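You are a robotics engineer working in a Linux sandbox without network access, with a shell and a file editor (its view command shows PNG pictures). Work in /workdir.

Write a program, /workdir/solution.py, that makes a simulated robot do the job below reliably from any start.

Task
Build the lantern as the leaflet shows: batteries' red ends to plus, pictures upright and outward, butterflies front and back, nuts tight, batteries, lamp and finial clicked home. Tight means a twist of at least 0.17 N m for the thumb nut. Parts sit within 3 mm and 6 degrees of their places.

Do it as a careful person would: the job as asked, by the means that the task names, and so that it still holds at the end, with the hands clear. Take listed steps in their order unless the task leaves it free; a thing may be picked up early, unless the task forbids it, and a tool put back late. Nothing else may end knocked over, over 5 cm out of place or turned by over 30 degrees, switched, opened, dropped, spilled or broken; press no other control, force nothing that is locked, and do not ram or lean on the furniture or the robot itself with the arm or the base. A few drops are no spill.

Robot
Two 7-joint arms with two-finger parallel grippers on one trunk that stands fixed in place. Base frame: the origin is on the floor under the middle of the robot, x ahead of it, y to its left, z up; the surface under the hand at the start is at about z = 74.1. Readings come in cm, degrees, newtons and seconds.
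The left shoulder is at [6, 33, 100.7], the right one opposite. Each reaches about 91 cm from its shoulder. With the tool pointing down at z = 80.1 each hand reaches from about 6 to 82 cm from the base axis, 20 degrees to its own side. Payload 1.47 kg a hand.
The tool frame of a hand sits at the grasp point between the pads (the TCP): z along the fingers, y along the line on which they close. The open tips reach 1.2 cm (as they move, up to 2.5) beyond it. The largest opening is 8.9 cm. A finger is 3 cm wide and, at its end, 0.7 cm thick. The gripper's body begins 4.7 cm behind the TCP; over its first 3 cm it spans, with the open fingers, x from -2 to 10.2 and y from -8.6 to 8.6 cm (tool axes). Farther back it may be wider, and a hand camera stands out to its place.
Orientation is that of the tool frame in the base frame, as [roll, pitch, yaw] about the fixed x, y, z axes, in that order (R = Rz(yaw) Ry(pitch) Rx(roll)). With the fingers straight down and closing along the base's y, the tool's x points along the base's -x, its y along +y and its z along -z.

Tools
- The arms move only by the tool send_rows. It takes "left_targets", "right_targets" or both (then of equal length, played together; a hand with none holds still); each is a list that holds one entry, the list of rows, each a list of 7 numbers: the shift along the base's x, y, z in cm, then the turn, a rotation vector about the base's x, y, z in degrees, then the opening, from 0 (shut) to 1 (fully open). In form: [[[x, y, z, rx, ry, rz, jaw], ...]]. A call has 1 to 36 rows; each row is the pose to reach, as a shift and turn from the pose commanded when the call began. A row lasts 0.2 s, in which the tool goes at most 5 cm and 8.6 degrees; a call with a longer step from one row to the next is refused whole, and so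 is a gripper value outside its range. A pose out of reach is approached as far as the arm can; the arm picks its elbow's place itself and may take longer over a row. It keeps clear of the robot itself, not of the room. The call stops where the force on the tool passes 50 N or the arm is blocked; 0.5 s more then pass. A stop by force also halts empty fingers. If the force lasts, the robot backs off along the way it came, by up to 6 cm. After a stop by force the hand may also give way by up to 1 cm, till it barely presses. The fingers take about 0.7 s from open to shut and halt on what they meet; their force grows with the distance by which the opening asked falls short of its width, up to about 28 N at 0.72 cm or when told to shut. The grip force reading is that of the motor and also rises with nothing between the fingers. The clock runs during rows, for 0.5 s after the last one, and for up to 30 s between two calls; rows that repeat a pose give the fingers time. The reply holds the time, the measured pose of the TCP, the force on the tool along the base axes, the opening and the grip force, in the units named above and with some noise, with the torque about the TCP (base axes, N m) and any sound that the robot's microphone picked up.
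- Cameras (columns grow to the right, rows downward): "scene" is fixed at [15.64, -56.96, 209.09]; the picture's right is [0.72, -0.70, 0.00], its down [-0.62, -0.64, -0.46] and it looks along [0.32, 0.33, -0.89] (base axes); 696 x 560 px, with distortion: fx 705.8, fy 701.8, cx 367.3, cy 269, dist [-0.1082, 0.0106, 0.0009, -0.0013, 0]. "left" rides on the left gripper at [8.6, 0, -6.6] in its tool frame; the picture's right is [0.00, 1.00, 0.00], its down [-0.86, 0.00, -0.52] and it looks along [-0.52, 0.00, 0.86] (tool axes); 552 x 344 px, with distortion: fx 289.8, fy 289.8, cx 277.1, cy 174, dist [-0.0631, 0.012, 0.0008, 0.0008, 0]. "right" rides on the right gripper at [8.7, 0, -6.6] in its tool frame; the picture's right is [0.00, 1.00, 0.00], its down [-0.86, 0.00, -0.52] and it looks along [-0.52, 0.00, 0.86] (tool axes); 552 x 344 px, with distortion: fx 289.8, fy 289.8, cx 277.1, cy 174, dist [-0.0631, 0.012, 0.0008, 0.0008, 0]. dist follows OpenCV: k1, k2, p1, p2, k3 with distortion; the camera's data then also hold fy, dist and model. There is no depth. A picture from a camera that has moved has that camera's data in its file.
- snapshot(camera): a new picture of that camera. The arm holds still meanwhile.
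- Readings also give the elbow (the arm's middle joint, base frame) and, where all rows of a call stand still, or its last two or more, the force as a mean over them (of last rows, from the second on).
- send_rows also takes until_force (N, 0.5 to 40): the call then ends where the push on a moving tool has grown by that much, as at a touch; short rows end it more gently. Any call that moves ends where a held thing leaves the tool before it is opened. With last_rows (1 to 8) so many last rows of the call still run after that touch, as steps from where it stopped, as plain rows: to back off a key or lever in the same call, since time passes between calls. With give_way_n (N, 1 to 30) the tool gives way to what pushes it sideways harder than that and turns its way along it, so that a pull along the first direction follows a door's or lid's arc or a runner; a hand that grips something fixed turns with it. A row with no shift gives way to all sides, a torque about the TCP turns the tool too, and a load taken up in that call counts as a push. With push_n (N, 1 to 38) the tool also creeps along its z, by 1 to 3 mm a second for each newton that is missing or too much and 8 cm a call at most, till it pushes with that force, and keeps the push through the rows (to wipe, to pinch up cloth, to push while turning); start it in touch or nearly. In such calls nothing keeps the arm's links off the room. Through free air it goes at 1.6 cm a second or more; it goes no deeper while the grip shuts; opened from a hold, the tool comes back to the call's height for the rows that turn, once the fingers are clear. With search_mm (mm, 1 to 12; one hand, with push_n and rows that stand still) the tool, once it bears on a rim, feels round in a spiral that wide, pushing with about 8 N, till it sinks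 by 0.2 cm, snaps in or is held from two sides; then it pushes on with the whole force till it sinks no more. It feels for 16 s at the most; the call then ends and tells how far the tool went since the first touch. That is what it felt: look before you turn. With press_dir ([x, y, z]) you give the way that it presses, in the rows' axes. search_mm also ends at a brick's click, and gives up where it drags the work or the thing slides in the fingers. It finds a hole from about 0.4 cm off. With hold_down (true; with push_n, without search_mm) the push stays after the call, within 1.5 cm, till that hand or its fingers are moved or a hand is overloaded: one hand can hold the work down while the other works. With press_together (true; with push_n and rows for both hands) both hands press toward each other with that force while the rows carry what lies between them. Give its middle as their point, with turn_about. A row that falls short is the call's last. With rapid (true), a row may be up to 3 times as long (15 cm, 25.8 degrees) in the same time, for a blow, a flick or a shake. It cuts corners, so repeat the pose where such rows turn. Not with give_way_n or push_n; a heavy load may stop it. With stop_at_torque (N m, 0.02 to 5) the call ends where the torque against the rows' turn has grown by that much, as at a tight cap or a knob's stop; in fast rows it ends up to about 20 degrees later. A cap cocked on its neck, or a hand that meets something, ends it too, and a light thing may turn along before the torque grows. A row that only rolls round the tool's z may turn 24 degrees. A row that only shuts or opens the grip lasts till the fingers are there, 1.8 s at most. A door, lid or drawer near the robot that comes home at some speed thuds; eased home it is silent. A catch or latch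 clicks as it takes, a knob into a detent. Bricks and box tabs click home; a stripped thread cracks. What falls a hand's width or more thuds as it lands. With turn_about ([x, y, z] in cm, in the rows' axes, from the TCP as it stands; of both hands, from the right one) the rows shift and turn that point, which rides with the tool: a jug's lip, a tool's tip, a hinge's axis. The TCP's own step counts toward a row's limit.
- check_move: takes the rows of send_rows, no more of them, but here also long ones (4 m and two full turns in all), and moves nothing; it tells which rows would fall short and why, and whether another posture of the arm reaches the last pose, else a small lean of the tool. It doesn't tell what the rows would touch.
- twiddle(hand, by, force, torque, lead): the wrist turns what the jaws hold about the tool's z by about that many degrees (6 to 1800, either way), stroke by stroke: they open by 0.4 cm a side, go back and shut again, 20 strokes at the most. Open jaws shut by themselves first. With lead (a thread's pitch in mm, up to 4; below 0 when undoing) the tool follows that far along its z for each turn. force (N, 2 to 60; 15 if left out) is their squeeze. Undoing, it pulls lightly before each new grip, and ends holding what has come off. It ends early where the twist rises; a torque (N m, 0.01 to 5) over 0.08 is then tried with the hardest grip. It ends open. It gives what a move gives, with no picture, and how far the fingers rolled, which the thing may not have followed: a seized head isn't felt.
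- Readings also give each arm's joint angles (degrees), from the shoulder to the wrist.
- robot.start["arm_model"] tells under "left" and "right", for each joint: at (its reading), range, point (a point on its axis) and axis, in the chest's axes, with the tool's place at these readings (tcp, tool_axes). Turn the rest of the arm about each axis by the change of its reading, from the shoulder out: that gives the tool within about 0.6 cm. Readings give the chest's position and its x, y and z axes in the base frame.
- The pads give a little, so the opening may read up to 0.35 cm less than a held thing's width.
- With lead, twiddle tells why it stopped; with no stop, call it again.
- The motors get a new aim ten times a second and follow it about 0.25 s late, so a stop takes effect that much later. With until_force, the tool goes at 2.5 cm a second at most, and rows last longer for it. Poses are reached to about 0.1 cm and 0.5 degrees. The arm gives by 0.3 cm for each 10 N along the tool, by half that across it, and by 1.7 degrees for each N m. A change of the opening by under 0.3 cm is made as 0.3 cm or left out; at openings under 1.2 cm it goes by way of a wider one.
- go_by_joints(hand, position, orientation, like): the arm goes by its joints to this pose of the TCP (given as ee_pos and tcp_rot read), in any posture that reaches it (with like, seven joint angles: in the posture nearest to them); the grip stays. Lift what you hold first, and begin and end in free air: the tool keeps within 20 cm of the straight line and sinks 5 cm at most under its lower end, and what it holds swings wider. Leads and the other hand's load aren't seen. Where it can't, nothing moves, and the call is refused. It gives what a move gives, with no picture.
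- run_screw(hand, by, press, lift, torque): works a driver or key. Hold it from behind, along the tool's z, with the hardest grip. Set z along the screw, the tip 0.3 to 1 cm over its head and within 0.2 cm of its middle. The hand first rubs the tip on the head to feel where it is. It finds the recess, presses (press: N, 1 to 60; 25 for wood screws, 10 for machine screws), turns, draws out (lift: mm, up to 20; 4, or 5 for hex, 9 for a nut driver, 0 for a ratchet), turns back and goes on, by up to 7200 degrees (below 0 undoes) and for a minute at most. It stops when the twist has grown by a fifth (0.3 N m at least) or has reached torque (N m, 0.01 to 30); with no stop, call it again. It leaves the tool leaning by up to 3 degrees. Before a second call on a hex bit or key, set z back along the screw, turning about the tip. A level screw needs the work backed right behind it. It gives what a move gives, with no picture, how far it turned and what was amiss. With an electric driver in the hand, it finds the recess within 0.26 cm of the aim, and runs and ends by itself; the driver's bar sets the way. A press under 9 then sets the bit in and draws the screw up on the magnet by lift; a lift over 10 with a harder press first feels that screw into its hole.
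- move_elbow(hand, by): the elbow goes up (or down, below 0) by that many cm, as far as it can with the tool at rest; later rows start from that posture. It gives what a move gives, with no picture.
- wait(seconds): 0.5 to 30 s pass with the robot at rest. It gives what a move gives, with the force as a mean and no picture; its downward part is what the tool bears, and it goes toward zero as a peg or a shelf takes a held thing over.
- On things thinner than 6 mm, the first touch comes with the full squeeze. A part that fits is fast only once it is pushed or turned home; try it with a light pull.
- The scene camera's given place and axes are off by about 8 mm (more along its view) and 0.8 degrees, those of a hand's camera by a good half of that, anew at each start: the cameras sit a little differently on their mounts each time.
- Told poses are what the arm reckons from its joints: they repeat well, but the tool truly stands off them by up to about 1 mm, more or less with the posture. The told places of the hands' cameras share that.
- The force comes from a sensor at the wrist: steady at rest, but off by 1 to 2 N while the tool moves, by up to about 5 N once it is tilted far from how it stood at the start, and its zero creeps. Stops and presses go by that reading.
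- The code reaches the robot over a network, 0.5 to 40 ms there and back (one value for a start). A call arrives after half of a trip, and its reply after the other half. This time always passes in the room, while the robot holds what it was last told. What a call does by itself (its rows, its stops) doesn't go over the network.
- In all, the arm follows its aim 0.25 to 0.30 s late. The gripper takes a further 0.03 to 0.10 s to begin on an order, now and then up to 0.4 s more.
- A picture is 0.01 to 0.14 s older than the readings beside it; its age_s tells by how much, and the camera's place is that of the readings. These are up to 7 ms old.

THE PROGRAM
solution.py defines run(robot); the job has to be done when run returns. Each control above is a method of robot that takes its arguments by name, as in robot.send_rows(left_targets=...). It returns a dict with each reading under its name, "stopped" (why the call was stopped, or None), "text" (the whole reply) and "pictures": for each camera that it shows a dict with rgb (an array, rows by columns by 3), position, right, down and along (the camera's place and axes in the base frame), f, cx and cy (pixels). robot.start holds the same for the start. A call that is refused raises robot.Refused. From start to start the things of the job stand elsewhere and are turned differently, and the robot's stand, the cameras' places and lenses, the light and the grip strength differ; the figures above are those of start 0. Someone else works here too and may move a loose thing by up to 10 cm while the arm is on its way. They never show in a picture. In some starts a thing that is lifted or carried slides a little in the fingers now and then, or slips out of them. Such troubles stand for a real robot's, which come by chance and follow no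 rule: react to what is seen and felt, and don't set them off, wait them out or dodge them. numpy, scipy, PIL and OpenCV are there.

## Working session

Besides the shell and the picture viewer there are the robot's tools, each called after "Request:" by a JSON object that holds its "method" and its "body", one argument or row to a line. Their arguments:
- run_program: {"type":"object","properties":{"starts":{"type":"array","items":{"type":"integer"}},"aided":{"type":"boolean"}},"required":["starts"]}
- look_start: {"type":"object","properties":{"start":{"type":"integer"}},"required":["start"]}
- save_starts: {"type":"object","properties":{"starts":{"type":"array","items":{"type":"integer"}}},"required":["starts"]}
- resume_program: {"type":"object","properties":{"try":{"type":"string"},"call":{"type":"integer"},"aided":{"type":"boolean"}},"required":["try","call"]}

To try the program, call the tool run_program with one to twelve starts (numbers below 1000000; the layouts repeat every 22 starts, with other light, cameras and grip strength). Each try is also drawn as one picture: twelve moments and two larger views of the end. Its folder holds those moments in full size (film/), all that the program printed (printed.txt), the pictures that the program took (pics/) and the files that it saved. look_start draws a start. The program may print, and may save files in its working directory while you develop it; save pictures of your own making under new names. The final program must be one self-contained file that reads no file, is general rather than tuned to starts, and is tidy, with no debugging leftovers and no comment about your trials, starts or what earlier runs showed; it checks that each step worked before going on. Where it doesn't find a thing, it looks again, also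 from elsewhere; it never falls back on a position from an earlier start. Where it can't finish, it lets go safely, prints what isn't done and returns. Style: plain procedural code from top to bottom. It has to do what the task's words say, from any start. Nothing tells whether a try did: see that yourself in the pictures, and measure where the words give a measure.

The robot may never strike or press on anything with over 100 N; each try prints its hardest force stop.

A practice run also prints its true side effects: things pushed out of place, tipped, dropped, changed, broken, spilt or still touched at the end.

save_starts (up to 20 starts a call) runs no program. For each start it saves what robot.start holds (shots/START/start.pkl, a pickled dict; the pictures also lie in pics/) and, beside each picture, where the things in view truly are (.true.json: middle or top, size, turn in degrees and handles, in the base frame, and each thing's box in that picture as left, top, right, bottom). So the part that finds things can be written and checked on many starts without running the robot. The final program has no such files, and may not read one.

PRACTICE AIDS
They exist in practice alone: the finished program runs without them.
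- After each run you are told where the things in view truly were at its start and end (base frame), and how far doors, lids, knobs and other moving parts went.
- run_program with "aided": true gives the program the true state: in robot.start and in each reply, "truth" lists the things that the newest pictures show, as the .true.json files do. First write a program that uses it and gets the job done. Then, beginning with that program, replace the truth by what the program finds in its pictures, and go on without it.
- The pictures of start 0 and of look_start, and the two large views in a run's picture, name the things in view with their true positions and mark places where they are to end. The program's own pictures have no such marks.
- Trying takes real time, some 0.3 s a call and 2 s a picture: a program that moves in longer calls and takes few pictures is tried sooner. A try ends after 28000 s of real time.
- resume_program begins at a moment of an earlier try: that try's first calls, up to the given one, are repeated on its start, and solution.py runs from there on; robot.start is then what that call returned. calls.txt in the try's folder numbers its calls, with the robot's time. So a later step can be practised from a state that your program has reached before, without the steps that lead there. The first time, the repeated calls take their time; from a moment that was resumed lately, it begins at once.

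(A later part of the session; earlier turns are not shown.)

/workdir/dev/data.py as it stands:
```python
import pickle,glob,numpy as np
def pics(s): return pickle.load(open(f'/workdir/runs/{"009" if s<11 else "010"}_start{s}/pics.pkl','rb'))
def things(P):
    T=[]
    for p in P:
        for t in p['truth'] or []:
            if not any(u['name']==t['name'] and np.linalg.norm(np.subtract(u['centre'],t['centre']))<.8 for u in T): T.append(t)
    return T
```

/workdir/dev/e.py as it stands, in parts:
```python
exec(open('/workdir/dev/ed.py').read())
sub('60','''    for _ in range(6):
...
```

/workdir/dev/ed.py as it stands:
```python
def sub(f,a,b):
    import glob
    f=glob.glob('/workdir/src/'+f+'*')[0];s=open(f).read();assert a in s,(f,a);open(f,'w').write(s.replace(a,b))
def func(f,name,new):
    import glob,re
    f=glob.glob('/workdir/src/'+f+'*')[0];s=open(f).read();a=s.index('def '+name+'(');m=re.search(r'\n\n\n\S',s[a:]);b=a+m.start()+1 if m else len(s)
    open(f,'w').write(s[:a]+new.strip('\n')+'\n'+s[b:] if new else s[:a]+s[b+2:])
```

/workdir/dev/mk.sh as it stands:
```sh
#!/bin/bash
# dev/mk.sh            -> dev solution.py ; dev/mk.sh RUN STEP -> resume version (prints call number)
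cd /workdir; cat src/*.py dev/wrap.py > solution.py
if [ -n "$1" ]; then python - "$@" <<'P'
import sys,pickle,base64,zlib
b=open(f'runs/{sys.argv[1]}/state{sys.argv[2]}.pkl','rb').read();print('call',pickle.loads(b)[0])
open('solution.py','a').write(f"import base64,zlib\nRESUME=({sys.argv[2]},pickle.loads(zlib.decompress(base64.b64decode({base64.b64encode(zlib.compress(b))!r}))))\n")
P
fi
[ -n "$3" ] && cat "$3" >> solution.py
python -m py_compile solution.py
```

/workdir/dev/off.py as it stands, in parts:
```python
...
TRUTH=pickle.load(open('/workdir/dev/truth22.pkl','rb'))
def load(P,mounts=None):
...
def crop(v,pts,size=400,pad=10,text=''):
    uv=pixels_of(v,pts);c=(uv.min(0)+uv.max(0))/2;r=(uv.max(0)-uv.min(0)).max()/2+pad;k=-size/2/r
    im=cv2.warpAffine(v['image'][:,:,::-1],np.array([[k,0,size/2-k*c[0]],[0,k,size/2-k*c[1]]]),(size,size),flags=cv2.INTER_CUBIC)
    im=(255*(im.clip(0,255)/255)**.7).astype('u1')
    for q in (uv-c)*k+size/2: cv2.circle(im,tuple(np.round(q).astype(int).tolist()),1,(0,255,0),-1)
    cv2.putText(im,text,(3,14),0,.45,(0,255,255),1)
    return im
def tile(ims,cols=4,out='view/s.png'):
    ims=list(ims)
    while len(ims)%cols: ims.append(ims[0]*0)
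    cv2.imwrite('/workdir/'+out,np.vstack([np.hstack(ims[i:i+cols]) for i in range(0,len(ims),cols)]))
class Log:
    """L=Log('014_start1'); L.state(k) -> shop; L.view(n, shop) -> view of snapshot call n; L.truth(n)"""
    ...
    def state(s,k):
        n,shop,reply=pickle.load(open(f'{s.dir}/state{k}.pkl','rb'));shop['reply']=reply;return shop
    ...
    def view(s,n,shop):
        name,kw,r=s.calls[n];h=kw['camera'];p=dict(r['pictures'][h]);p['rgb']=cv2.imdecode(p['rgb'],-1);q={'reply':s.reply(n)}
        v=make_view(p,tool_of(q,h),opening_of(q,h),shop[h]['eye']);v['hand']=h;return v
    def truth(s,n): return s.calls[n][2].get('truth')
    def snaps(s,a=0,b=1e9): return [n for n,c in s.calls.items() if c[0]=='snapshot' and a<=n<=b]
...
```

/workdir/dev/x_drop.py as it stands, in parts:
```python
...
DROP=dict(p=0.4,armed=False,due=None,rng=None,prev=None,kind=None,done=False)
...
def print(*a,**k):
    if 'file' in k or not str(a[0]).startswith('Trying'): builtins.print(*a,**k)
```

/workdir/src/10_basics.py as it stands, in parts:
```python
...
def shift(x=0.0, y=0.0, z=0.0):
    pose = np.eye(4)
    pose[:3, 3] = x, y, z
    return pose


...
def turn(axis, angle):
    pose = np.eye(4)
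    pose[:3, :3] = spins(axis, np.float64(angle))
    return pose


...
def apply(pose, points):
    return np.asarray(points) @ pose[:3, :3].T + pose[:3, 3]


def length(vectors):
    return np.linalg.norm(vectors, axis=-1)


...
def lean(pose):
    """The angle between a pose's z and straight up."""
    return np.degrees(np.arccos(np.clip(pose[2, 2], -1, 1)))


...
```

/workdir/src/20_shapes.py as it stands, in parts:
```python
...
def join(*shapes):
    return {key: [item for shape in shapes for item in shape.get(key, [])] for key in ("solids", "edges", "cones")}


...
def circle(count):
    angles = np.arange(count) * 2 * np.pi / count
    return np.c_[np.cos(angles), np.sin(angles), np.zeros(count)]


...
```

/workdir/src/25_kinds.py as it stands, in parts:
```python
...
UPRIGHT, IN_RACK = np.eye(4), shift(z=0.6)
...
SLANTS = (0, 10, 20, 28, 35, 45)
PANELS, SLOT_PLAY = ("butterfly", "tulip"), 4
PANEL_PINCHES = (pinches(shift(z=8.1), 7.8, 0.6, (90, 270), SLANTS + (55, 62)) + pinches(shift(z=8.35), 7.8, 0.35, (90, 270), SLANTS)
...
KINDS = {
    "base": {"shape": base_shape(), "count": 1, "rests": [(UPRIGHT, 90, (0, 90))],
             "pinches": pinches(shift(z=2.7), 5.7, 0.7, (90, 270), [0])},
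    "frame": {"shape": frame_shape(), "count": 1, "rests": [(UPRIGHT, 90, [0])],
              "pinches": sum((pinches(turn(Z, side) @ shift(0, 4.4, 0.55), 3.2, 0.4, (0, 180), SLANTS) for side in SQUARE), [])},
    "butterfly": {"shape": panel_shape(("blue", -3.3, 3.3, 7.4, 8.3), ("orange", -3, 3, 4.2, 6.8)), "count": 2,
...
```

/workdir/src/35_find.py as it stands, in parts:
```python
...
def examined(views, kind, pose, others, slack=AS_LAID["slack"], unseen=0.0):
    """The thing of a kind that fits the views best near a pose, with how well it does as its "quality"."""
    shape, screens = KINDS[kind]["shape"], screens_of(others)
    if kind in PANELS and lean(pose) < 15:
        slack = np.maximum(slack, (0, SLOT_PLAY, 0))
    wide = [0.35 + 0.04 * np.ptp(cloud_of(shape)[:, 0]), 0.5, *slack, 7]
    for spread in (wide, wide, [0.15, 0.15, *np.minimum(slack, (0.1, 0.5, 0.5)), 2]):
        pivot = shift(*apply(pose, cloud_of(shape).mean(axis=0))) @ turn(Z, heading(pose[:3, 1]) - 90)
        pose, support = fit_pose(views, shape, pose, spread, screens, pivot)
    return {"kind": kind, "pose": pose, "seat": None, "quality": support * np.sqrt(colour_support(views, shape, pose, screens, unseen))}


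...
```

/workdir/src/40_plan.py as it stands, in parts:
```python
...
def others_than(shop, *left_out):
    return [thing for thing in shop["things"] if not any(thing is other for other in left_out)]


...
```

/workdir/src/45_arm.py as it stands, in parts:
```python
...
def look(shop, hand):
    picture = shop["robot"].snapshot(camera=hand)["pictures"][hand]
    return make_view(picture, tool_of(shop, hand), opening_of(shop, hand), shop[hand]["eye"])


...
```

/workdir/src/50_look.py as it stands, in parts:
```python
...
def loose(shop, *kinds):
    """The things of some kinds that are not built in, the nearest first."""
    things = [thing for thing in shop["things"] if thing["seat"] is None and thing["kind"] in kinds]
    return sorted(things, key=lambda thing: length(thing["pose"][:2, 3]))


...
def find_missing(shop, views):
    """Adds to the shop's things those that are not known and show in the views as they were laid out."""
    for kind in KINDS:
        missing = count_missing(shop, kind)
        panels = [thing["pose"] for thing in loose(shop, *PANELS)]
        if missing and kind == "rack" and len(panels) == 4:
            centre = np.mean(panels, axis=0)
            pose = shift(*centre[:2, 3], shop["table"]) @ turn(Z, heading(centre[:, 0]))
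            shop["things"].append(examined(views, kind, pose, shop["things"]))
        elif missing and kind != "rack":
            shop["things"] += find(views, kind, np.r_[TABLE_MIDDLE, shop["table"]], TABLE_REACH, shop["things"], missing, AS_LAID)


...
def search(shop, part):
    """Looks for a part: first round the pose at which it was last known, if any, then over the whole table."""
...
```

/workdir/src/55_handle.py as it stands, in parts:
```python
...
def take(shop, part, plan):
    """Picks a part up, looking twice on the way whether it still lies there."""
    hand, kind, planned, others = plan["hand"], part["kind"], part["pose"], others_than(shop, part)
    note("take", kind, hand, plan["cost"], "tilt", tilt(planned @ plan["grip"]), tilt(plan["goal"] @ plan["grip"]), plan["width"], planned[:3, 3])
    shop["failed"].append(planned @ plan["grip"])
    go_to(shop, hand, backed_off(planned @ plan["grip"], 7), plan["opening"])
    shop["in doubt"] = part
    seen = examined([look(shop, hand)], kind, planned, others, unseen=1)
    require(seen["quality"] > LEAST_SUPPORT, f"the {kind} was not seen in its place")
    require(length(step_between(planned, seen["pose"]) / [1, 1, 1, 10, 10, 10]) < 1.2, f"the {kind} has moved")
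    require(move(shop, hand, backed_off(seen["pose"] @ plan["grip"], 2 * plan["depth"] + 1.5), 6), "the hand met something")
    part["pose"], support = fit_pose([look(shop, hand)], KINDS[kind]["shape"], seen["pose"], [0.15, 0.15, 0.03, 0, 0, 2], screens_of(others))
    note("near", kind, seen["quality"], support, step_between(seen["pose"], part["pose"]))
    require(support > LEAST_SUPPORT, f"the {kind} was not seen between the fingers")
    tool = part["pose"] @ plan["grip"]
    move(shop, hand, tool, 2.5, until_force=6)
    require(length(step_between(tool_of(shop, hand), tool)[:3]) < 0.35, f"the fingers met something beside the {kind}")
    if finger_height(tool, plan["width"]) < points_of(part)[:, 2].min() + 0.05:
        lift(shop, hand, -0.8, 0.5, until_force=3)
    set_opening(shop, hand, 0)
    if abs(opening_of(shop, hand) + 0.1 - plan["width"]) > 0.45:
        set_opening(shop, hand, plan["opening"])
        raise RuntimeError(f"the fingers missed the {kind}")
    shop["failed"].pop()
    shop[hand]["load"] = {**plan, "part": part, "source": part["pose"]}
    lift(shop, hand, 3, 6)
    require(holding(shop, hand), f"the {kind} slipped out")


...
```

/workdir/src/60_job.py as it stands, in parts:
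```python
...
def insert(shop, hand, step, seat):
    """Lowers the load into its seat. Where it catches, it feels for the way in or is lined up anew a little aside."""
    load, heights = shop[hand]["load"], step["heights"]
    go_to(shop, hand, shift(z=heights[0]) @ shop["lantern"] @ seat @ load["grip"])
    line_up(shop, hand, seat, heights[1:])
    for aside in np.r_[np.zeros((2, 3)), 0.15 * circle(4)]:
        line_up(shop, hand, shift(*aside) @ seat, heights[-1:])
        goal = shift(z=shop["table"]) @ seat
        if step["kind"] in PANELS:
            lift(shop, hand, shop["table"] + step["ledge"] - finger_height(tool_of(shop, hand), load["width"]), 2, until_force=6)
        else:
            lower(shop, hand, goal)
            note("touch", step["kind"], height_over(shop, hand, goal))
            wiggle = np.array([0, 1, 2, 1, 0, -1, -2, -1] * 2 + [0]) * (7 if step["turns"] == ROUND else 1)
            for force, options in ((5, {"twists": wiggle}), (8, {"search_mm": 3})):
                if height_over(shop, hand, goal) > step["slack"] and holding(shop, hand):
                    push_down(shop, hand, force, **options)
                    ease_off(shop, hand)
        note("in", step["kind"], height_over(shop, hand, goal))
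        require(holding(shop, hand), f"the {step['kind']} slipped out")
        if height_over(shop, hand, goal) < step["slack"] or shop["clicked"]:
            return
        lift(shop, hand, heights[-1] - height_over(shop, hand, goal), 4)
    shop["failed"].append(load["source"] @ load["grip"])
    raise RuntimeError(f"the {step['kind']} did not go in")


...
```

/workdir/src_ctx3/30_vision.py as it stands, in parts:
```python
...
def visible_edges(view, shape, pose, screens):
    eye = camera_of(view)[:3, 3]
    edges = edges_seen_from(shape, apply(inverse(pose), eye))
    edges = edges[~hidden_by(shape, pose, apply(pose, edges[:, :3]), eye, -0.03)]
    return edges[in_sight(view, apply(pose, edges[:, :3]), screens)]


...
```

```bash
cd /workdir && cat > /tmp/b.py <<'P'
exec(open('/workdir/dev/off.py').read())
O={**pickle.load(open('dev/find0.pkl','rb')),**pickle.load(open('dev/find1.pkl','rb'))}
R=[]
for s in range(22):
  for k in PANELS:
    for r in O[s,k][:2]:
        P=r['pose'];m=apply(P,[0,0,4.35]);t=min([t for t in TRUTH[s] if k in t['name']],key=lambda t:length(m-t['centre']));Rz=turn(Z,t['yaw'])[:3,:3]
        R.append([*((m-t['centre'])@Rz),np.degrees((P[:3,2]@Rz)[1]),t['tilt'],O[s,'base'][0]['pose'][2,3]-([t for t in TRUTH[s] if 'base' in t['name']][0]['centre'][2]-6.4)])
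R=np.array(R);print(np.percentile(R,[0,10,50,90,100],axis=0))
# near views in take: lean estimates against truth
import re
R=[]
for s in range(54,66):
    L=Log(f'022_start{s}')
    for k in range(8,12):
        if not os.path.exists(f'{L.dir}/state{k}.pkl'): continue
        n0=pickle.load(open(f'{L.dir}/state{k}.pkl','rb'))[0];shop=L.state(k);n=L.snaps(n0+1)[0];v=L.view(n,shop);kind=PANELS[k%2]
        part=min(loose(shop,kind),key=lambda t:length(t['pose'][:2,3]-v['tool'][:2,3]));e=examined([v],kind,part['pose'],others_than(shop,part),unseen=1);P=e['pose']
        m=apply(P,[0,0,4.35]);t=min([t for t in L.truth(n) if kind in t['name']],key=lambda t:length(m-t['centre']));Rz=turn(Z,t['yaw'])[:3,:3]
        R.append([*((m-t['centre'])@Rz),np.degrees((P[:3,2]@Rz)[1]),t['tilt'],e['quality']])
R=np.array(R);print(np.percentile(R,[0,10,50,90,100],axis=0));print(R[np.abs(np.abs(R[:,3])-R[:,4])>2])
P
python /tmp/b.py
```

```text
[[-0.18 -0.33 -0.1  -8.46  2.   -0.09]
 [-0.11  0.01  0.06 -6.82  2.   -0.08]
 [ 0.02  0.14  0.3  -5.11  2.    0.01]
 [ 0.1   0.3   0.6   0.42  2.    0.05]
 [ 0.49  0.62  0.74  2.2   2.    0.08]]
[[-0.11 -0.12 -0.1  -3.32  2.    0.48]
 [-0.06 -0.06 -0.02 -2.71  2.    0.6 ]
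 [ 0.02  0.06  0.08 -2.16  2.    0.75]
 [ 0.12  0.13  0.25 -1.77  2.    0.8 ]
 [ 0.2   0.19  0.37 -1.29  3.    0.86]]
[]
```

```bash
cd /workdir && cat > /tmp/b.py <<'P'
exec(open('/workdir/dev/off.py').read())
L=Log('022_start57');shop=L.state(10);ims=[]
for n in (343,345,353,355,359): print(n,[(t['centre'],t['yaw'],t['tilt']) for t in L.truth(n) if 'butterfly' in t['name']])
for n in L.snaps(320,346)+[397]:
    v=L.view(n,shop)
    for t in L.truth(n):
        k=t['name'].split()[0]
        if k in PANELS and t['centre'][0]>70 and t['tilt']<20:
            P=shift(*t['centre'])@turn(Z,t['yaw'])@turn(X,2)@shift(z=-4.35);e=visible_edges(v,KINDS[k]['shape'],P,[])
            if len(e)>150: ims.append(crop(v,apply(P,e[:,:3]),text=str(n)))
print(len(ims));tile(ims[-4:],4)
P
python /tmp/b.py
```

```text
343 [([31.9, 13.3, 80.4], 0.0, 0), ([78.2, 4.9, 79.2], -89.0, 4)]
345 [([31.9, 13.3, 80.4], 0.0, 0), ([78.2, 4.9, 79.2], -89.0, 4)]
353 [([31.9, 13.3, 80.4], 0.0, 0), ([31.9, 22.4, 93.7], 180.0, 3)]
355 [([31.9, 13.3, 80.4], 0.0, 0), ([32.0, 22.8, 90.5], 179.0, 3)]
359 [([31.9, 13.3, 80.4], 0.0, 0), ([32.0, 22.8, 90.4], 180.0, 3)]
13
```

View /workdir/view/s.png

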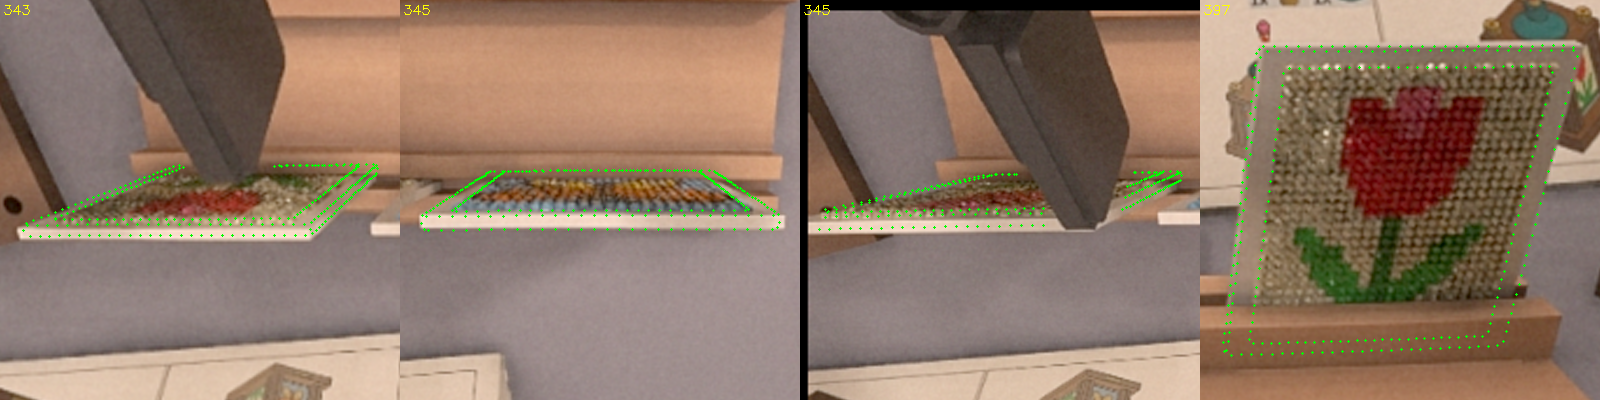

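```bash
cd /workdir && python - <<'P'
exec(open('dev/ed.py').read())
sub('35','''    if kind in PANELS and lean(pose) < 15:
        slack = np.maximum(slack, (0, SLOT_PLAY, 0))
''','')
sub('25','PANELS, SLOT_PLAY = ("butterfly", "tulip"), 4','PANELS = ("butterfly", "tulip")')
sub('55','''    seen = examined([look(shop, hand)], kind, planned, others, unseen=1)''','''    wobble = 3 if kind in PANELS and lean(planned) < 15 else 0.2
    seen = examined([look(shop, hand)], kind, planned, others, (0.1, wobble, 0.2), unseen=1)''')
sub('50','''            shop["things"].append(examined(views, kind, pose, shop["things"]))
''','''            shop["things"].append(examined(views, kind, pose, shop["things"]))
            for panel in panels:
                panel[2, 3] = (pose @ IN_RACK)[2, 3]
''')
sub('60','np.r_[np.zeros((2, 3)), 0.15 * circle(4)]','np.r_[np.zeros((2, 3)), 0.15 * circle(4), 0.35 * circle(4)]')
P
dev/mk.sh "" "" dev/x_drop.py
```

```text
(no output)
```

Request:
{"method": "run_program", "body": {
  "starts": [44,45,46,47,48,49,50,51,52,53],
  "aided": true
}}

```text
start 44: the program ran to its end; ended at 1738 s after 1111 calls; force stops 0; side effects: none; picture: runs/023_start44/film.png
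truly, at the start (base frame, cm): lantern base middle [39.8, -11.0, 80.6], turned -8.0 degrees; amber shade middle [60.8, -4.4, 76.7], turned 40.0 degrees; grooved post middle [47.6, 11.7, 78.7], turned -132.0 degrees; grooved post middle [43.9, 1.9, 78.7], turned -79.0 degrees; grooved post middle [68.8, 16.2, 78.7], turned -118.0 degrees; grooved post middle [59.8, 9.3, 78.7], turned -66.0 degrees; butterfly panel middle [70.5, -13.4, 79.1], turned -82.0 degrees; tulip panel middle [69.0, -2.9, 79.1], turned -82.0 degrees; butterfly panel middle [75.6, -2.0, 79.1], turned -82.0 degrees; tulip panel middle [77.1, -12.5, 79.1], turned -82.0 degrees; top frame middle [74.0, -27.2, 74.6], turned -81.0 degrees; lantern roof middle [58.8, -53.4, 76.7], turned -139.0 degrees; battery middle [83.4, 9.9, 74.8], turned 63.0 degrees; battery middle [58.1, -16.0, 74.8], turned 137.0 degrees; lamp unit middle [71.3, -40.6, 76.5], turned 99.0 degrees; thumb nut middle [51.4, -29.4, 74.8], turned -73.0 degrees
truly, at the end (base frame, cm): lantern base middle [40.1, -11.3, 80.6], turned -7.0 degrees; butterfly panel middle [40.6, -6.7, 80.3], turned 173.0 degrees; tulip panel middle [35.4, -10.7, 80.3], turned -96.0 degrees; top frame middle [40.2, -11.3, 85.3], turned 173.0 degrees; lantern roof middle [40.2, -11.2, 87.7], turned -60.0 degrees; lamp unit middle [72.4, -45.4, 76.2], turned -80.0 degrees; thumb nut middle [35.0, -15.3, 87.0], turned 115.0 degrees; thumb nut middle [45.2, -7.3, 87.0], turned 74.0 degrees; thumb nut middle [44.1, -16.4, 87.0], turned -173.0 degrees; thumb nut middle [36.0, -6.2, 87.0], turned -3.0 degrees; crystal finial middle [40.2, -11.2, 91.0], turned 132.0 degrees; wax pot middle [50.2, 49.9, 75.2], turned -86.0 degrees; resin pen middle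 [54.4, 43.3, 76.0], turned -86.0 degrees; resin pen middle [54.8, 38.3, 76.0], turned -86.0 degrees; resin pen middle [55.1, 33.6, 76.0], turned -86.0 degrees; pen rest middle [55.1, 38.5, 75.0], turned -86.0 degrees
The lantern is built.

start 45: the program ran to its end; ended at 4541 s after 2090 calls; force stops 0; side effects: none; picture: runs/023_start45/film.png
truly, at the start (base frame, cm): lantern base middle [51.6, -2.1, 80.9], turned 155.0 degrees; amber shade middle [64.3, 4.5, 77.1], turned 171.0 degrees; grooved post middle [49.6, 10.3, 79.1], turned -86.0 degrees; grooved post middle [53.5, 29.6, 79.1], turned -78.0 degrees; grooved post middle [48.7, 23.6, 79.1], turned -64.0 degrees; grooved post middle [57.9, 32.8, 79.1], turned -42.0 degrees; butterfly panel middle [72.6, 14.7, 79.5], turned -62.0 degrees; tulip panel middle [67.7, 24.1, 79.5], turned -62.0 degrees; butterfly panel middle [73.6, 27.1, 79.5], turned -62.0 degrees; tulip panel middle [78.5, 17.7, 79.5], turned -62.0 degrees; top frame middle [81.8, -16.3, 75.0], turned -85.0 degrees; lantern roof middle [78.2, -37.1, 77.0], turned -120.0 degrees; battery middle [41.9, 26.3, 75.2], turned 115.0 degrees; battery middle [49.5, 16.0, 75.2], turned -73.0 degrees; lamp unit middle [54.8, -23.4, 76.9], turned 0.0 degrees; thumb nut middle [67.8, -14.5, 75.2], turned -157.0 degrees
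truly, at the end (base frame, cm): lantern base middle [41.1, -0.1, 80.9], turned -173.0 degrees; grooved post middle [45.1, 5.0, 80.5], turned -84.0 degrees; grooved post middle [37.0, -5.2, 80.5], turned 7.0 degrees; grooved post middle [35.9, 3.9, 80.5], turned -83.0 degrees; grooved post middle [46.1, -4.1, 80.5], turned 7.0 degrees; butterfly panel middle [56.4, 23.8, 74.7], turned -142.0 degrees; tulip panel middle [51.4, 8.1, 74.7], turned -81.0 degrees; butterfly panel middle [40.4, 4.5, 80.7], turned -174.0 degrees; tulip panel middle [36.4, -0.7, 80.7], turned -83.0 degrees; top frame middle [41.1, 0.0, 85.6], turned 7.0 degrees; lantern roof middle [41.1, 0.1, 88.0], turned 64.0 degrees; thumb nut middle [36.0, 4.0, 87.4], turned -8.0 degrees; thumb nut middle [37.0, -5.2, 87.4], turned -26.0 degrees; thumb nut middle [45.1, 5.0, 87.4], turned -28.0 degrees; thumb nut middle [46.2, -4.1, 87.4], turned 56.0 degrees; crystal finial middle [41.1, 0.1, 91.4], turned 129.0 degrees
The lantern is built.

start 46: the program ran to its end; ended at 1589 s after 1067 calls; force stops 0; side effects: none; picture: runs/023_start46/film.png
truly, at the start (base frame, cm): lantern base middle [65.7, -3.4, 80.7], turned -83.0 degrees; amber shade middle [54.0, -40.0, 76.9], turned 99.0 degrees; grooved post middle [59.1, 16.2, 78.9], turned -114.0 degrees; grooved post middle [66.3, 13.1, 78.9], turned -86.0 degrees; grooved post middle [67.0, 19.4, 78.9], turned -69.0 degrees; grooved post middle [63.0, 27.2, 78.9], turned -81.0 degrees; butterfly panel middle [74.9, 2.3, 79.3], turned -82.0 degrees; tulip panel middle [73.4, 12.8, 79.3], turned -82.0 degrees; butterfly panel middle [79.9, 13.7, 79.3], turned -82.0 degrees; tulip panel middle [81.4, 3.2, 79.3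], turned -82.0 degrees; top frame middle [76.5, -19.4, 74.8], turned -78.0 degrees; lantern roof middle [79.1, -40.3, 76.9], turned -168.0 degrees; battery middle [70.8, 30.1, 75.0], turned 98.0 degrees; battery middle [49.9, -10.0, 75.0], turned -76.0 degrees; lamp unit middle [51.3, -21.9, 76.7], turned -154.0 degrees; thumb nut middle [63.5, -18.8, 75.0], turned -162.0 degrees
truly, at the end (base frame, cm): lantern base middle [40.0, 3.8, 80.7], turned -91.0 degrees; grooved post middle [44.6, -0.8, 80.3], turned 88.0 degrees; grooved post middle [35.3, -0.7, 80.3], turned -90.0 degrees; tulip panel middle [40.0, -0.8, 80.5], turned -1.0 degrees; top frame middle [40.1, 3.9, 85.4], turned 179.0 degrees; lantern roof middle [40.1, 3.9, 87.9], turned 101.0 degrees; thumb nut middle [35.5, 8.5, 87.2], turned 138.0 degrees; thumb nut middle [44.5, -0.8, 87.2], turned 115.0 degrees; thumb nut middle [35.3, -0.7, 87.2], turned -49.0 degrees; thumb nut middle [44.7, 8.4, 87.2], turned -163.0 degrees; crystal finial middle [35.4, -4.4, 75.5], turned 130.0 degrees; resin pen middle [56.9, 44.9, 76.2], turned -82.0 degrees; resin pen middle [57.6, 40.2, 76.2], turned -82.0 degrees; resin pen middle [56.2, 49.8, 76.2], turned -82.0 degrees; wax pot middle [51.6, 56.2, 75.4], turned -82.0 degrees; pen rest middle [57.3, 45.1, 75.2], turned -82.0 degrees
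The lantern is built.

start 47: the program ran to its end; ended at 826 s after 510 calls; force stops 0; side effects: lantern panel is still touched; picture: runs/023_start47/film.png
truly, at the start (base frame, cm): lantern base middle [62.1, 7.8, 80.7], turned -80.0 degrees; amber shade middle [73.8, -19.1, 76.9], turned 145.0 degrees; grooved post middle [54.9, 26.2, 78.9], turned -85.0 degrees; grooved post middle [46.4, 25.5, 78.9], turned -71.0 degrees; grooved post middle [58.9, 28.9, 78.9], turned -59.0 degrees; grooved post middle [52.6, 31.2, 78.9], turned -105.0 degrees; butterfly panel middle [72.1, 12.4, 79.2], turned -80.0 degrees; tulip panel middle [70.3, 22.9, 79.2], turned -80.0 degrees; butterfly panel middle [76.9, 24.0, 79.2], turned -80.0 degrees; tulip panel middle [78.6, 13.5, 79.2], turned -80.0 degrees; top frame middle [75.6, -5.9, 74.8], turned -78.0 degrees; lantern roof middle [51.0, -34.3, 76.8], turned -162.0 degrees; battery middle [40.3, 12.9, 75.0], turned 51.0 degrees; battery middle [57.0, 42.2, 75.0], turned 79.0 degrees; lamp unit middle [58.9, -8.1, 76.7], turned 98.0 degrees; thumb nut middle [60.5, -15.3, 75.0], turned -118.0 degrees
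truly, at the end (base frame, cm): lantern base middle [40.0, -4.3, 80.7], turned -90.0 degrees; amber shade middle [40.0, -4.4, 81.0], turned -79.0 degrees; grooved post middle [35.4, -8.9, 80.3], turned 180.0 degrees; grooved post middle [35.4, 0.2, 80.3], turned 0.0 degrees; grooved post middle [44.5, 0.2, 80.3], turned 0.0 degrees; grooved post middle [44.5, -8.9, 80.3], turned 0.0 degrees; butterfly panel middle [27.6, -6.1, 115.2], turned -95.0 degrees; tulip panel middle [70.3, 22.9, 79.2], turned -80.0 degrees; butterfly panel middle [76.8, 24.0, 79.2], turned -80.0 degrees; tulip panel middle [78.6, 13.5, 79.2], turned -80.0 degrees; top frame middle [75.6, -5.9, 74.8], turned -78.0 degrees; lantern roof middle [51.0, -34.3, 76.8], turned -162.0 degrees; lamp unit middle [40.0, -4.3, 78.5], turned -90.0 degrees; thumb nut middle [60.5, -15.3, 75.0], turned -118.0 degrees; thumb nut middle [62.4, -22.2, 75.0], turned -92.0 degrees; thumb nut middle [59.6, -31.6, 75.0], turned -82.0 degrees
~~^^^^^^^^^^^^^^^^^^^^
  File "solution.py", line 1061, in travel
    raise RuntimeError("no free way was found")
RuntimeError: no free way was found

start 48: the program ran to its end; ended at 1698 s after 1031 calls; force stops 0; side effects: none; picture: runs/023_start48/film.png
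truly, at the start (base frame, cm): lantern base middle [59.0, 3.9, 81.2], turned 176.0 degrees; amber shade middle [46.9, -5.9, 77.4], turned 16.0 degrees; grooved post middle [46.1, 15.1, 79.4], turned -114.0 degrees; grooved post middle [64.9, 14.9, 79.4], turned -115.0 degrees; grooved post middle [72.6, 28.3, 79.4], turned -125.0 degrees; grooved post middle [57.2, 33.7, 79.4], turned -80.0 degrees; butterfly panel middle [71.1, 9.3, 79.8], turned -95.0 degrees; tulip panel middle [72.0, 19.9, 79.8], turned -95.0 degrees; butterfly panel middle [78.6, 19.4, 79.8], turned -95.0 degrees; tulip panel middle [77.7, 8.8, 79.8], turned -95.0 degrees; top frame middle [70.9, -14.4, 75.3], turned -91.0 degrees; lantern roof middle [43.7, -27.1, 77.4], turned 60.0 degrees; battery middle [43.4, 8.2, 75.5], turned -105.0 degrees; battery middle [71.3, -2.9, 75.5], turned 157.0 degrees; lamp unit middle [57.0, -11.6, 77.2], turned -35.0 degrees; thumb nut middle [64.2, -23.3, 75.5], turned 87.0 degrees
truly, at the end (base frame, cm): lantern base middle [34.0, -1.8, 81.2], turned 179.0 degrees; amber shade middle [43.7, 5.4, 76.4], turned 27.0 degrees; tulip panel middle [38.7, -1.8, 81.0], turned 89.0 degrees; top frame middle [34.0, -1.7, 85.9], turned -1.0 degrees; lantern roof middle [34.1, -1.7, 88.4], turned -121.0 degrees; thumb nut middle [38.6, 2.8, 87.7], turned -49.0 degrees; crystal finial middle [34.1, -1.7, 91.7], turned 164.0 degrees; resin pen middle [63.0, 47.2, 76.7], turned -95.0 degrees; pen rest middle [63.8, 52.1, 75.7], turned -95.0 degrees; battery rest middle [57.6, 16.0, 75.5], turned -95.0 degrees
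The lantern is built.

start 49: the program ran to its end; ended at 2555 s after 1417 calls; force stops 0; side effects: none; picture: runs/023_start49/film.png
truly, at the start (base frame, cm): lantern base middle [53.5, -10.9, 80.2], turned -24.0 degrees; amber shade middle [70.8, -13.4, 76.4], turned -153.0 degrees; grooved post middle [50.3, 9.2, 78.4], turned -131.0 degrees; grooved post middle [61.6, 13.2, 78.4], turned -118.0 degrees; grooved post middle [68.3, 19.9, 78.4], turned -101.0 degrees; grooved post middle [69.8, 24.2, 78.4], turned -103.0 degrees; butterfly panel middle [67.3, -2.5, 78.7], turned -90.0 degrees; tulip panel middle [67.3, 8.1, 78.7], turned -90.0 degrees; butterfly panel middle [73.9, 8.1, 78.7], turned -90.0 degrees; tulip panel middle [73.9, -2.5, 78.7], turned -90.0 degrees; top frame middle [71.5, -27.5, 74.3], turned -86.0 degrees; lantern roof middle [64.4, -49.8, 76.3], turned -171.0 degrees; battery middle [76.8, -12.1, 74.5], turned 106.0 degrees; battery middle [37.9, -12.8, 74.5], turned 66.0 degrees; lamp unit middle [46.5, -45.8, 76.2], turned -21.0 degrees; thumb nut middle [56.1, -23.0, 74.5], turned -15.0 degrees
truly, at the end (base frame, cm): lantern base middle [37.7, 1.7, 80.2], turned -2.0 degrees; amber shade middle [39.8, -10.1, 75.4], turned -68.0 degrees; grooved post middle [46.5, 3.9, 74.9], turned -4.0 degrees; grooved post middle [32.9, -2.7, 79.8], turned 87.0 degrees; grooved post middle [42.4, 6.1, 79.8], turned 88.0 degrees; butterfly panel middle [37.4, 6.4, 79.9], turned 177.0 degrees; tulip panel middle [64.4, -3.6, 75.4], turned -86.0 degrees; top frame middle [37.7, 1.8, 84.9], turned 178.0 degrees; lantern roof middle [37.8, 1.8, 87.3], turned -177.0 degrees; lamp unit middle [38.1, -31.4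, 75.8], turned 9.0 degrees; thumb nut middle [42.1, -3.0, 86.7], turned 13.0 degrees; thumb nut middle [32.9, -2.7, 86.7], turned -90.0 degrees; thumb nut middle [42.4, 6.1, 86.7], turned -4.0 degrees; thumb nut middle [33.2, 6.5, 86.7], turned 91.0 degrees; crystal finial middle [41.5, 13.1, 75.4], turned 171.0 degrees; resin pen middle [60.9, 38.2, 75.7], turned -93.0 degrees
The lantern is built.

start 50: the program ran to its end; ended at 1094 s after 671 calls; force stops 0; side effects: none; picture: runs/023_start50/film.png
truly, at the start (base frame, cm): lantern base middle [63.6, -9.3, 79.7], turned -99.0 degrees; amber shade middle [48.3, -49.9, 75.9], turned 13.0 degrees; grooved post middle [50.9, 9.3, 77.9], turned -128.0 degrees; grooved post middle [59.6, 20.1, 77.9], turned -135.0 degrees; grooved post middle [72.5, 11.4, 77.9], turned -84.0 degrees; grooved post middle [67.1, 22.5, 77.9], turned -75.0 degrees; butterfly panel middle [73.9, -7.6, 78.3], turned -100.0 degrees; tulip panel middle [75.8, 2.9, 78.3], turned -100.0 degrees; butterfly panel middle [82.3, 1.7, 78.3], turned -100.0 degrees; tulip panel middle [80.4, -8.7, 78.3], turned -100.0 degrees; top frame middle [72.7, -28.9, 73.8], turned -100.0 degrees; lantern roof middle [69.1, -51.3, 75.9], turned 169.0 degrees; battery middle [47.3, -21.2, 74.0], turned 122.0 degrees; battery middle [55.0, -20.5, 74.0], turned -64.0 degrees; lamp unit middle [49.7, -7.8, 75.7], turned -163.0 degrees; thumb nut middle [55.3, -33.0, 74.0], turned -100.0 degrees
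truly, at the end (base frame, cm): lantern base middle [36.0, 3.8, 79.7], turned -91.0 degrees; amber shade middle [35.9, 3.8, 80.0], turned -128.0 degrees; grooved post middle [31.4, 8.5, 79.3], turned -1.0 degrees; grooved post middle [31.4, -0.7, 79.3], turned 89.0 degrees; grooved post middle [40.7, 8.4, 79.3], turned 89.0 degrees; grooved post middle [40.5, -0.9, 79.3], turned -1.0 degrees; butterfly panel middle [31.3, 3.9, 79.5], turned -91.0 degrees; tulip panel middle [56.3, -19.4, 73.5], turned -31.0 degrees; butterfly panel middle [76.2, -0.5, 75.5], turned -88.0 degrees; tulip panel middle [36.0, -0.9, 79.5], turned -2.0 degrees; top frame middle [72.7, -28.9, 73.8], turned -100.0 degrees; lantern roof middle [69.1, -51.3, 75.9], turned 169.0 degrees; lamp unit middle [36.0, 3.8, 77.5], turned -91.0 degrees; thumb nut middle [55.3, -33.0, 74.0], turned -100.0 degrees; thumb nut middle [41.9, -35.7, 74.0], turned -77.0 degrees; thumb nut middle [49.1, -37.7, 74.0], turned -89.0 degrees
w, spots)[None])[0][in_sight(view, spots, covers)]
                            for view in views])
ValueError: need at least one array to concatenate

start 51: the program ran to its end; ended at 1677 s after 1031 calls; force stops 0; side effects: none; picture: runs/023_start51/film.png
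truly, at the start (base frame, cm): lantern base middle [55.2, 3.3, 79.5], turned -132.0 degrees; amber shade middle [72.5, -12.6, 75.7], turned 12.0 degrees; grooved post middle [67.5, 32.0, 77.7], turned -115.0 degrees; grooved post middle [56.0, 31.5, 77.7], turned -78.0 degrees; grooved post middle [72.9, 34.1, 77.7], turned -106.0 degrees; grooved post middle [62.1, 38.1, 77.7], turned -98.0 degrees; butterfly panel middle [70.7, 10.4, 78.1], turned -83.0 degrees; tulip panel middle [69.3, 20.9, 78.1], turned -83.0 degrees; butterfly panel middle [75.8, 21.7, 78.1], turned -83.0 degrees; tulip panel middle [77.2, 11.2, 78.1], turned -83.0 degrees; top frame middle [81.7, -8.2, 73.6], turned -164.0 degrees; lantern roof middle [44.3, -17.5, 75.6], turned 20.0 degrees; battery middle [44.2, 21.3, 73.8], turned 71.0 degrees; battery middle [78.5, 38.1, 73.8], turned -147.0 degrees; lamp unit middle [57.4, -12.2, 75.5], turned 79.0 degrees; thumb nut middle [67.4, -14.3, 73.8], turned -63.0 degrees
truly, at the end (base frame, cm): lantern base middle [55.2, 3.4, 79.5], turned -133.0 degrees; grooved post middle [55.0, 10.0, 79.1], turned 136.0 degrees; grooved post middle [48.6, 3.3, 79.1], turned -43.0 degrees; grooved post middle [61.7, 3.7, 79.1], turned 137.0 degrees; grooved post middle [55.4, -3.1, 79.1], turned -134.0 degrees; tulip panel middle [51.9, 0.1, 79.3], turned -43.0 degrees; top frame middle [55.3, 3.4, 84.2], turned -133.0 degrees; lantern roof middle [55.3, 3.5, 86.6], turned -98.0 degrees; thumb nut middle [55.4, -3.1, 86.0], turned -30.0 degrees; thumb nut middle [55.0, 9.9, 86.0], turned -70.0 degrees; thumb nut middle [48.7, 3.2, 86.0], turned -130.0 degrees; thumb nut middle [61.7, 3.6, 86.0], turned 48.0 degrees; crystal finial middle [55.3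, 3.5, 90.0], turned 72.0 degrees; resin pen middle [55.3, 49.9, 75.0], turned -78.0 degrees; resin pen middle [54.3, 54.6, 75.0], turned -78.0 degrees; pen rest middle [54.6, 54.7, 74.0], turned -78.0 degrees
The lantern is built.

start 52: the program ran to its end; ended at 2410 s after 1407 calls; force stops 0; side effects: none; picture: runs/023_start52/film.png
truly, at the start (base frame, cm): lantern base middle [38.8, -25.2, 80.2], turned 172.0 degrees; amber shade middle [49.6, -37.9, 76.4], turned 110.0 degrees; grooved post middle [74.3, 17.9, 78.4], turned -104.0 degrees; grooved post middle [73.6, 10.5, 78.4], turned -89.0 degrees; grooved post middle [68.9, 22.7, 78.4], turned -72.0 degrees; grooved post middle [72.5, 27.1, 78.4], turned -100.0 degrees; butterfly panel middle [68.5, -7.5, 78.7], turned -122.0 degrees; tulip panel middle [74.2, 1.4, 78.7], turned -122.0 degrees; butterfly panel middle [79.7, -2.1, 78.7], turned -122.0 degrees; tulip panel middle [74.1, -11.0, 78.7], turned -122.0 degrees; top frame middle [72.5, -24.7, 74.3], turned 169.0 degrees; lantern roof middle [71.0, -44.6, 76.3], turned 106.0 degrees; battery middle [62.2, 26.3, 74.5], turned -52.0 degrees; battery middle [87.0, 22.4, 74.5], turned 135.0 degrees; lamp unit middle [51.1, 0.0, 76.2], turned -168.0 degrees; thumb nut middle [59.3, -14.5, 74.5], turned -85.0 degrees
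truly, at the end (base frame, cm): lantern base middle [36.2, -0.1, 80.2], turned -180.0 degrees; amber shade middle [36.2, -0.1, 80.5], turned -114.0 degrees; grooved post middle [31.6, 4.5, 79.8], turned -180.0 degrees; grooved post middle [40.8, 4.5, 79.8], turned 91.0 degrees; grooved post middle [40.8, -4.7, 79.8], turned 91.0 degrees; grooved post middle [31.7, -4.7, 79.8], turned 0.0 degrees; butterfly panel middle [36.3, 4.5, 79.9], turned -180.0 degrees; tulip panel middle [31.6, -0.2, 79.9], turned -90.0 degrees; butterfly panel middle [69.4, 2.9, 75.1], turned -138.0 degrees; tulip panel middle [67.1, 4.8, 74.9], turned -31.0 degrees; top frame middle [36.3, 0.0, 84.9], turned -90.0 degrees; lamp unit middle [36.2, -0.1, 78.0], turned -180.0 degrees; thumb nut middle [31.6, 4.5, 86.7], turned 90.0 degrees; thumb nut middle [62.8, -22.5, 74.5], turned -103.0 degrees; resin pen middle [68.6, 41.3, 75.7], turned -98.0 degrees
The lantern is built.

start 53: the program ran to its end; ended at 2277 s after 1186 calls; force stops 1, the hardest at 50 N; side effects: none; picture: runs/023_start53/film.png
truly, at the start (base frame, cm): lantern base middle [43.4, 29.2, 79.4], turned 26.0 degrees; amber shade middle [70.0, -10.9, 75.6], turned -48.0 degrees; grooved post middle [64.1, 13.7, 77.6], turned -83.0 degrees; grooved post middle [57.0, 27.2, 77.6], turned -88.0 degrees; grooved post middle [60.8, 21.6, 77.6], turned -107.0 degrees; grooved post middle [61.3, 31.2, 77.6], turned -86.0 degrees; butterfly panel middle [68.7, 8.1, 78.0], turned -105.0 degrees; tulip panel middle [71.4, 18.3, 78.0], turned -105.0 degrees; butterfly panel middle [77.8, 16.7, 78.0], turned -105.0 degrees; tulip panel middle [75.1, 6.4, 78.0], turned -105.0 degrees; top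 frame middle [42.5, 2.2, 73.5], turned -163.0 degrees; lantern roof middle [64.5, -20.7, 75.5], turned -58.0 degrees; battery middle [63.1, -5.2, 73.7], turned -122.0 degrees; battery middle [42.5, 14.2, 73.7], turned -14.0 degrees; lamp unit middle [36.9, -12.4, 75.4], turned -170.0 degrees; thumb nut middle [55.0, -14.0, 73.7], turned -92.0 degrees
truly, at the end (base frame, cm): lantern base middle [43.5, 29.2, 79.4], turned 26.0 degrees; amber shade middle [43.6, 29.2, 79.7], turned -17.0 degrees; grooved post middle [45.6, 35.4, 79.0], turned -154.0 degrees; grooved post middle [49.7, 27.2, 79.0], turned 27.0 degrees; grooved post middle [41.4, 23.0, 79.0], turned -64.0 degrees; grooved post middle [55.6, 26.8, 74.1], turned -172.0 degrees; butterfly panel middle [63.5, 30.6, 73.2], turned 153.0 degrees; tulip panel middle [62.4, 20.6, 73.2], turned -125.0 degrees; butterfly panel middle [45.6, 25.0, 79.2], turned 27.0 degrees; tulip panel middle [47.8, 31.3, 79.2], turned 116.0 degrees; top frame middle [43.6, 29.2, 84.1], turned -153.0 degrees; lantern roof middle [64.8, -20.7, 75.5], turned -58.0 degrees; lamp unit middle [43.5, 29.2, 77.2], turned -154.0 degrees; thumb nut middle [41.5, 23.1, 85.9], turned -129.0 degrees; thumb nut middle [64.0, -39.1, 73.7], turned -97.0 degrees; thumb nut middle [49.7, 27.2, 85.9], turned 173.0 degrees
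w, spots)[None])[0][in_sight(view, spots, covers)]
                            for view in views])
ValueError: need at least one array to concatenate
```

```bash
cd /workdir; cat > dev/drops.py <<'P'
exec(open('/workdir/dev/off.py').read())
import re
R=[]
for d in sorted(glob.glob(f'/workdir/runs/{sys.argv[1]}*')):
    L=Log(os.path.basename(d))
    for m in re.finditer(r'#(\d+) t\d+ DROP (\w+) \[(.*)\] height (\S+)',L.txt):
        e=re.search(r'#(\d+) t\d+ (RECOVERED|FAILED|=== STEP|END)(.*)',L.txt[m.end():]);seg=L.txt[m.end():m.end()+e.start()];n=int(m[1]);at=np.array(m[3].split(),float)
        before=[t['centre'] for k in L.snaps(0,n) for t in L.truth(k) or [] if m[2] in t['name']]
        now=[t for k in L.snaps(n,int(e[1])) for t in L.truth(k) or [] if m[2] in t['name'] and (not before or length(np.array(before)-t['centre']).min()>.3)]
        t=now[0] if now else dict(centre=at*0,tilt=-1);tab=L.state(0)['table'] if os.path.exists(L.dir+'/state0.pkl') else 0
        tr=[x[:28] for x in re.findall(r'TROUBLE (?:the )?(.*)',seg)[1:]];tr=list(dict.fromkeys(x.replace(m[2]+' ','') for x in tr))
        R.append(f"{m[2]:9} {d[-2:]} #{n} h{float(m[4]):.0f} d{length((t['centre']-at)[:2]):.0f} z{t['centre'][2]-tab:.1f} t{t['tilt']} {e[2][:4]} takes{seg.count(' take ')} {'; '.join(tr)} {e[3][len(m[2])+1:].replace('dev limit','') if e[2]=='FAILED' else ''}")
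print(*sorted(R),sep='\n')
P
python dev/drops.py 023
```

```text
base      46 #49 h16 d1 z6.4 t0 ===  takes1  
base      47 #49 h11 d25 z9.4 t1 ===  takes1  
battery   44 #89 h12 d1 z0.7 t21 RECO takes2  
battery   46 #140 h18 d5 z0.7 t48 RECO takes1  
battery   47 #115 h18 d0 z0.7 t17 RECO takes1  
battery   47 #183 h8 d1 z0.7 t13 RECO takes1  
battery   48 #87 h17 d1 z0.7 t88 RECO takes1  
battery   49 #95 h17 d1 z0.7 t136 RECO takes2  
battery   50 #115 h17 d37 z0.7 t138 RECO takes2  
battery   51 #90 h17 d6 z0.7 t125 RECO takes3  
battery   52 #155 h17 d11 z0.7 t76 RECO takes2  
battery   53 #272 h14 d1 z0.7 t7 RECO takes3  
butterfly 44 #724 h11 d35 z19.0 t0 RECO takes1  
butterfly 45 #1526 h17 d17 z0.3 t90 RECO takes1  
butterfly 48 #596 h17 d9 z0.9 t83 RECO takes2  
butterfly 52 #507 h16 d34 z19.1 t1 RECO takes1  
butterfly 52 #627 h16 d2 z1.5 t104 FAIL takes0   the butterfly was not found
butterfly 53 #747 h18 d18 z0.2 t90 RECO takes1  
finial    45 #2039 h9 d69 z-74.4 t-1 RECO takes1  
finial    46 #879 h3 d43 z-74.3 t-1 FAIL takes0   the finial was not found
finial    48 #978 h12 d61 z-74.8 t-1 RECO takes1  
finial    49 #1296 h3 d46 z-73.8 t-1 FAIL takes0   the finial was not found
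finial    51 #981 h8 d73 z-73.1 t-1 RECO takes1  
finial    52 #1358 h11 d61 z-73.8 t-1 RECO takes1  
frame     45 #1793 h17 d3 z0.6 t0 RECO takes1  
frame     46 #597 h3 d40 z15.6 t1 RECO takes1  
frame     48 #731 h17 d3 z0.5 t0 RECO takes1  
frame     49 #895 h18 d3 z0.5 t0 RECO takes1  
frame     51 #655 h10 d26 z15.3 t1 RECO takes1  
frame     52 #956 h17 d3 z0.5 t0 RECO takes1  
lamp      44 #180 h20 d5 z2.0 t139 FAIL takes0   the lamp was not found
lamp      45 #149 h20 d13 z2.5 t0 RECO takes1  
lamp      46 #212 h3 d1 z2.4 t0 RECO takes1  
lamp      47 #247 h22 d5 z2.4 t0 RECO takes1  
lamp      48 #188 h20 d1 z2.4 t0 RECO takes1  
lamp      49 #288 h21 d12 z2.0 t139 FAIL takes0   the lamp was not found
lamp      51 #200 h12 d1 z2.4 t0 RECO takes1  
lamp      52 #235 h21 d33 z2.4 t0 RECO takes1  
lamp      53 #400 h9 d42 z17.2 t0 RECO takes1  
nut       44 #972 h13 d59 z-74.2 t-1 RECO takes1  
nut       45 #1874 h9 d0 z0.8 t0 RECO takes1  
nut       46 #735 h7 d83 z-74.3 t-1 RECO takes1  
nut       48 #788 h7 d60 z-74.8 t-1 RECO takes1  
nut       48 #845 h12 d62 z-74.8 t-1 RECO takes1  
nut       49 #1099 h11 d3 z0.7 t0 RECO takes1  
nut       49 #1153 h12 d75 z-73.8 t-1 RECO takes1  
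nut       49 #958 h12 d49 z-73.8 t-1 RECO takes2 was not seen between the 
nut       51 #773 h14 d59 z-73.1 t-1 RECO takes1  
nut       52 #1036 h7 d5 z0.7 t180 RECO takes2 hand was stopped on its way  
nut       52 #1158 h12 d55 z-73.8 t-1 FAIL takes2 hand was stopped on its way   
nut       52 #1242 h12 d49 z-73.8 t-1 RECO takes1  
nut       53 #1039 h7 d55 z-73.0 t-1 RECO takes2  
nut       53 #1129 h12 d46 z-67.7 t0 END takes0  
post      44 #555 h16 d14 z1.0 t90 RECO takes1  
post      45 #1364 h16 d5 z4.7 t0 RECO takes1  
post      45 #356 h15 d0 z6.5 t0 FAIL takes8 no free way was found; did not go in  the post did not go in
post      46 #355 h17 d9 z1.1 t90 RECO takes1  
post      48 #349 h14 d8 z1.1 t90 RECO takes1  
post      49 #497 h16 d7 z1.1 t90 RECO takes1  
post      51 #438 h16 d14 z1.1 t90 RECO takes2  
post      53 #673 h18 d7 z1.1 t90 FAIL takes0 cannot be reached  
roof      44 #1032 h16 d8 z2.5 t0 RECO takes1  
roof      45 #1981 h15 d2 z2.6 t0 RECO takes1  
roof      46 #793 h15 d5 z2.6 t0 RECO takes1  
roof      49 #1210 h10 d2 z2.5 t0 RECO takes1  
roof      51 #925 h15 d5 z2.5 t0 RECO takes1  
roof      52 #1295 h11 d6 z2.5 t0 RECO takes1  
shade     44 #318 h14 d14 z1.6 t90 FAIL takes5 has moved; does not sit in its pl  
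shade     45 #209 h10 d5 z1.7 t90 RECO takes5 has moved 
shade     46 #271 h20 d12 z1.6 t90 RECO takes2  
shade     48 #248 h19 d12 z1.6 t90 FAIL takes0 cannot be reached  
shade     49 #178 h15 d19 z1.6 t90 RECO takes1  
shade     51 #262 h20 d6 z1.6 t90 RECO takes3  
shade     53 #465 h16 d4 z1.6 t90 RECO takes4 slipped out 
tulip     45 #1596 h17 d3 z0.3 t90 RECO takes1  
tulip     48 #509 h16 d48 z19.1 t6 RECO takes1  
tulip     48 #674 h15 d9 z0.2 t90 RECO takes1  
tulip     49 #758 h16 d6 z1.6 t108 FAIL takes0   the tulip was not found
tulip     50 #499 h16 d25 z0.2 t90 RECO takes1  
tulip     51 #542 h16 d5 z1.8 t90 RECO takes1  
tulip     52 #567 h12 d5 z0.3 t88 RECO takes1  
tulip     52 #759 h17 d12 z1.1 t91 FAIL takes2 was not seen in the fi; has moved  the tulip was not found
tulip     53 #803 h16 d5 z0.2 t90 RECO takes1  
```

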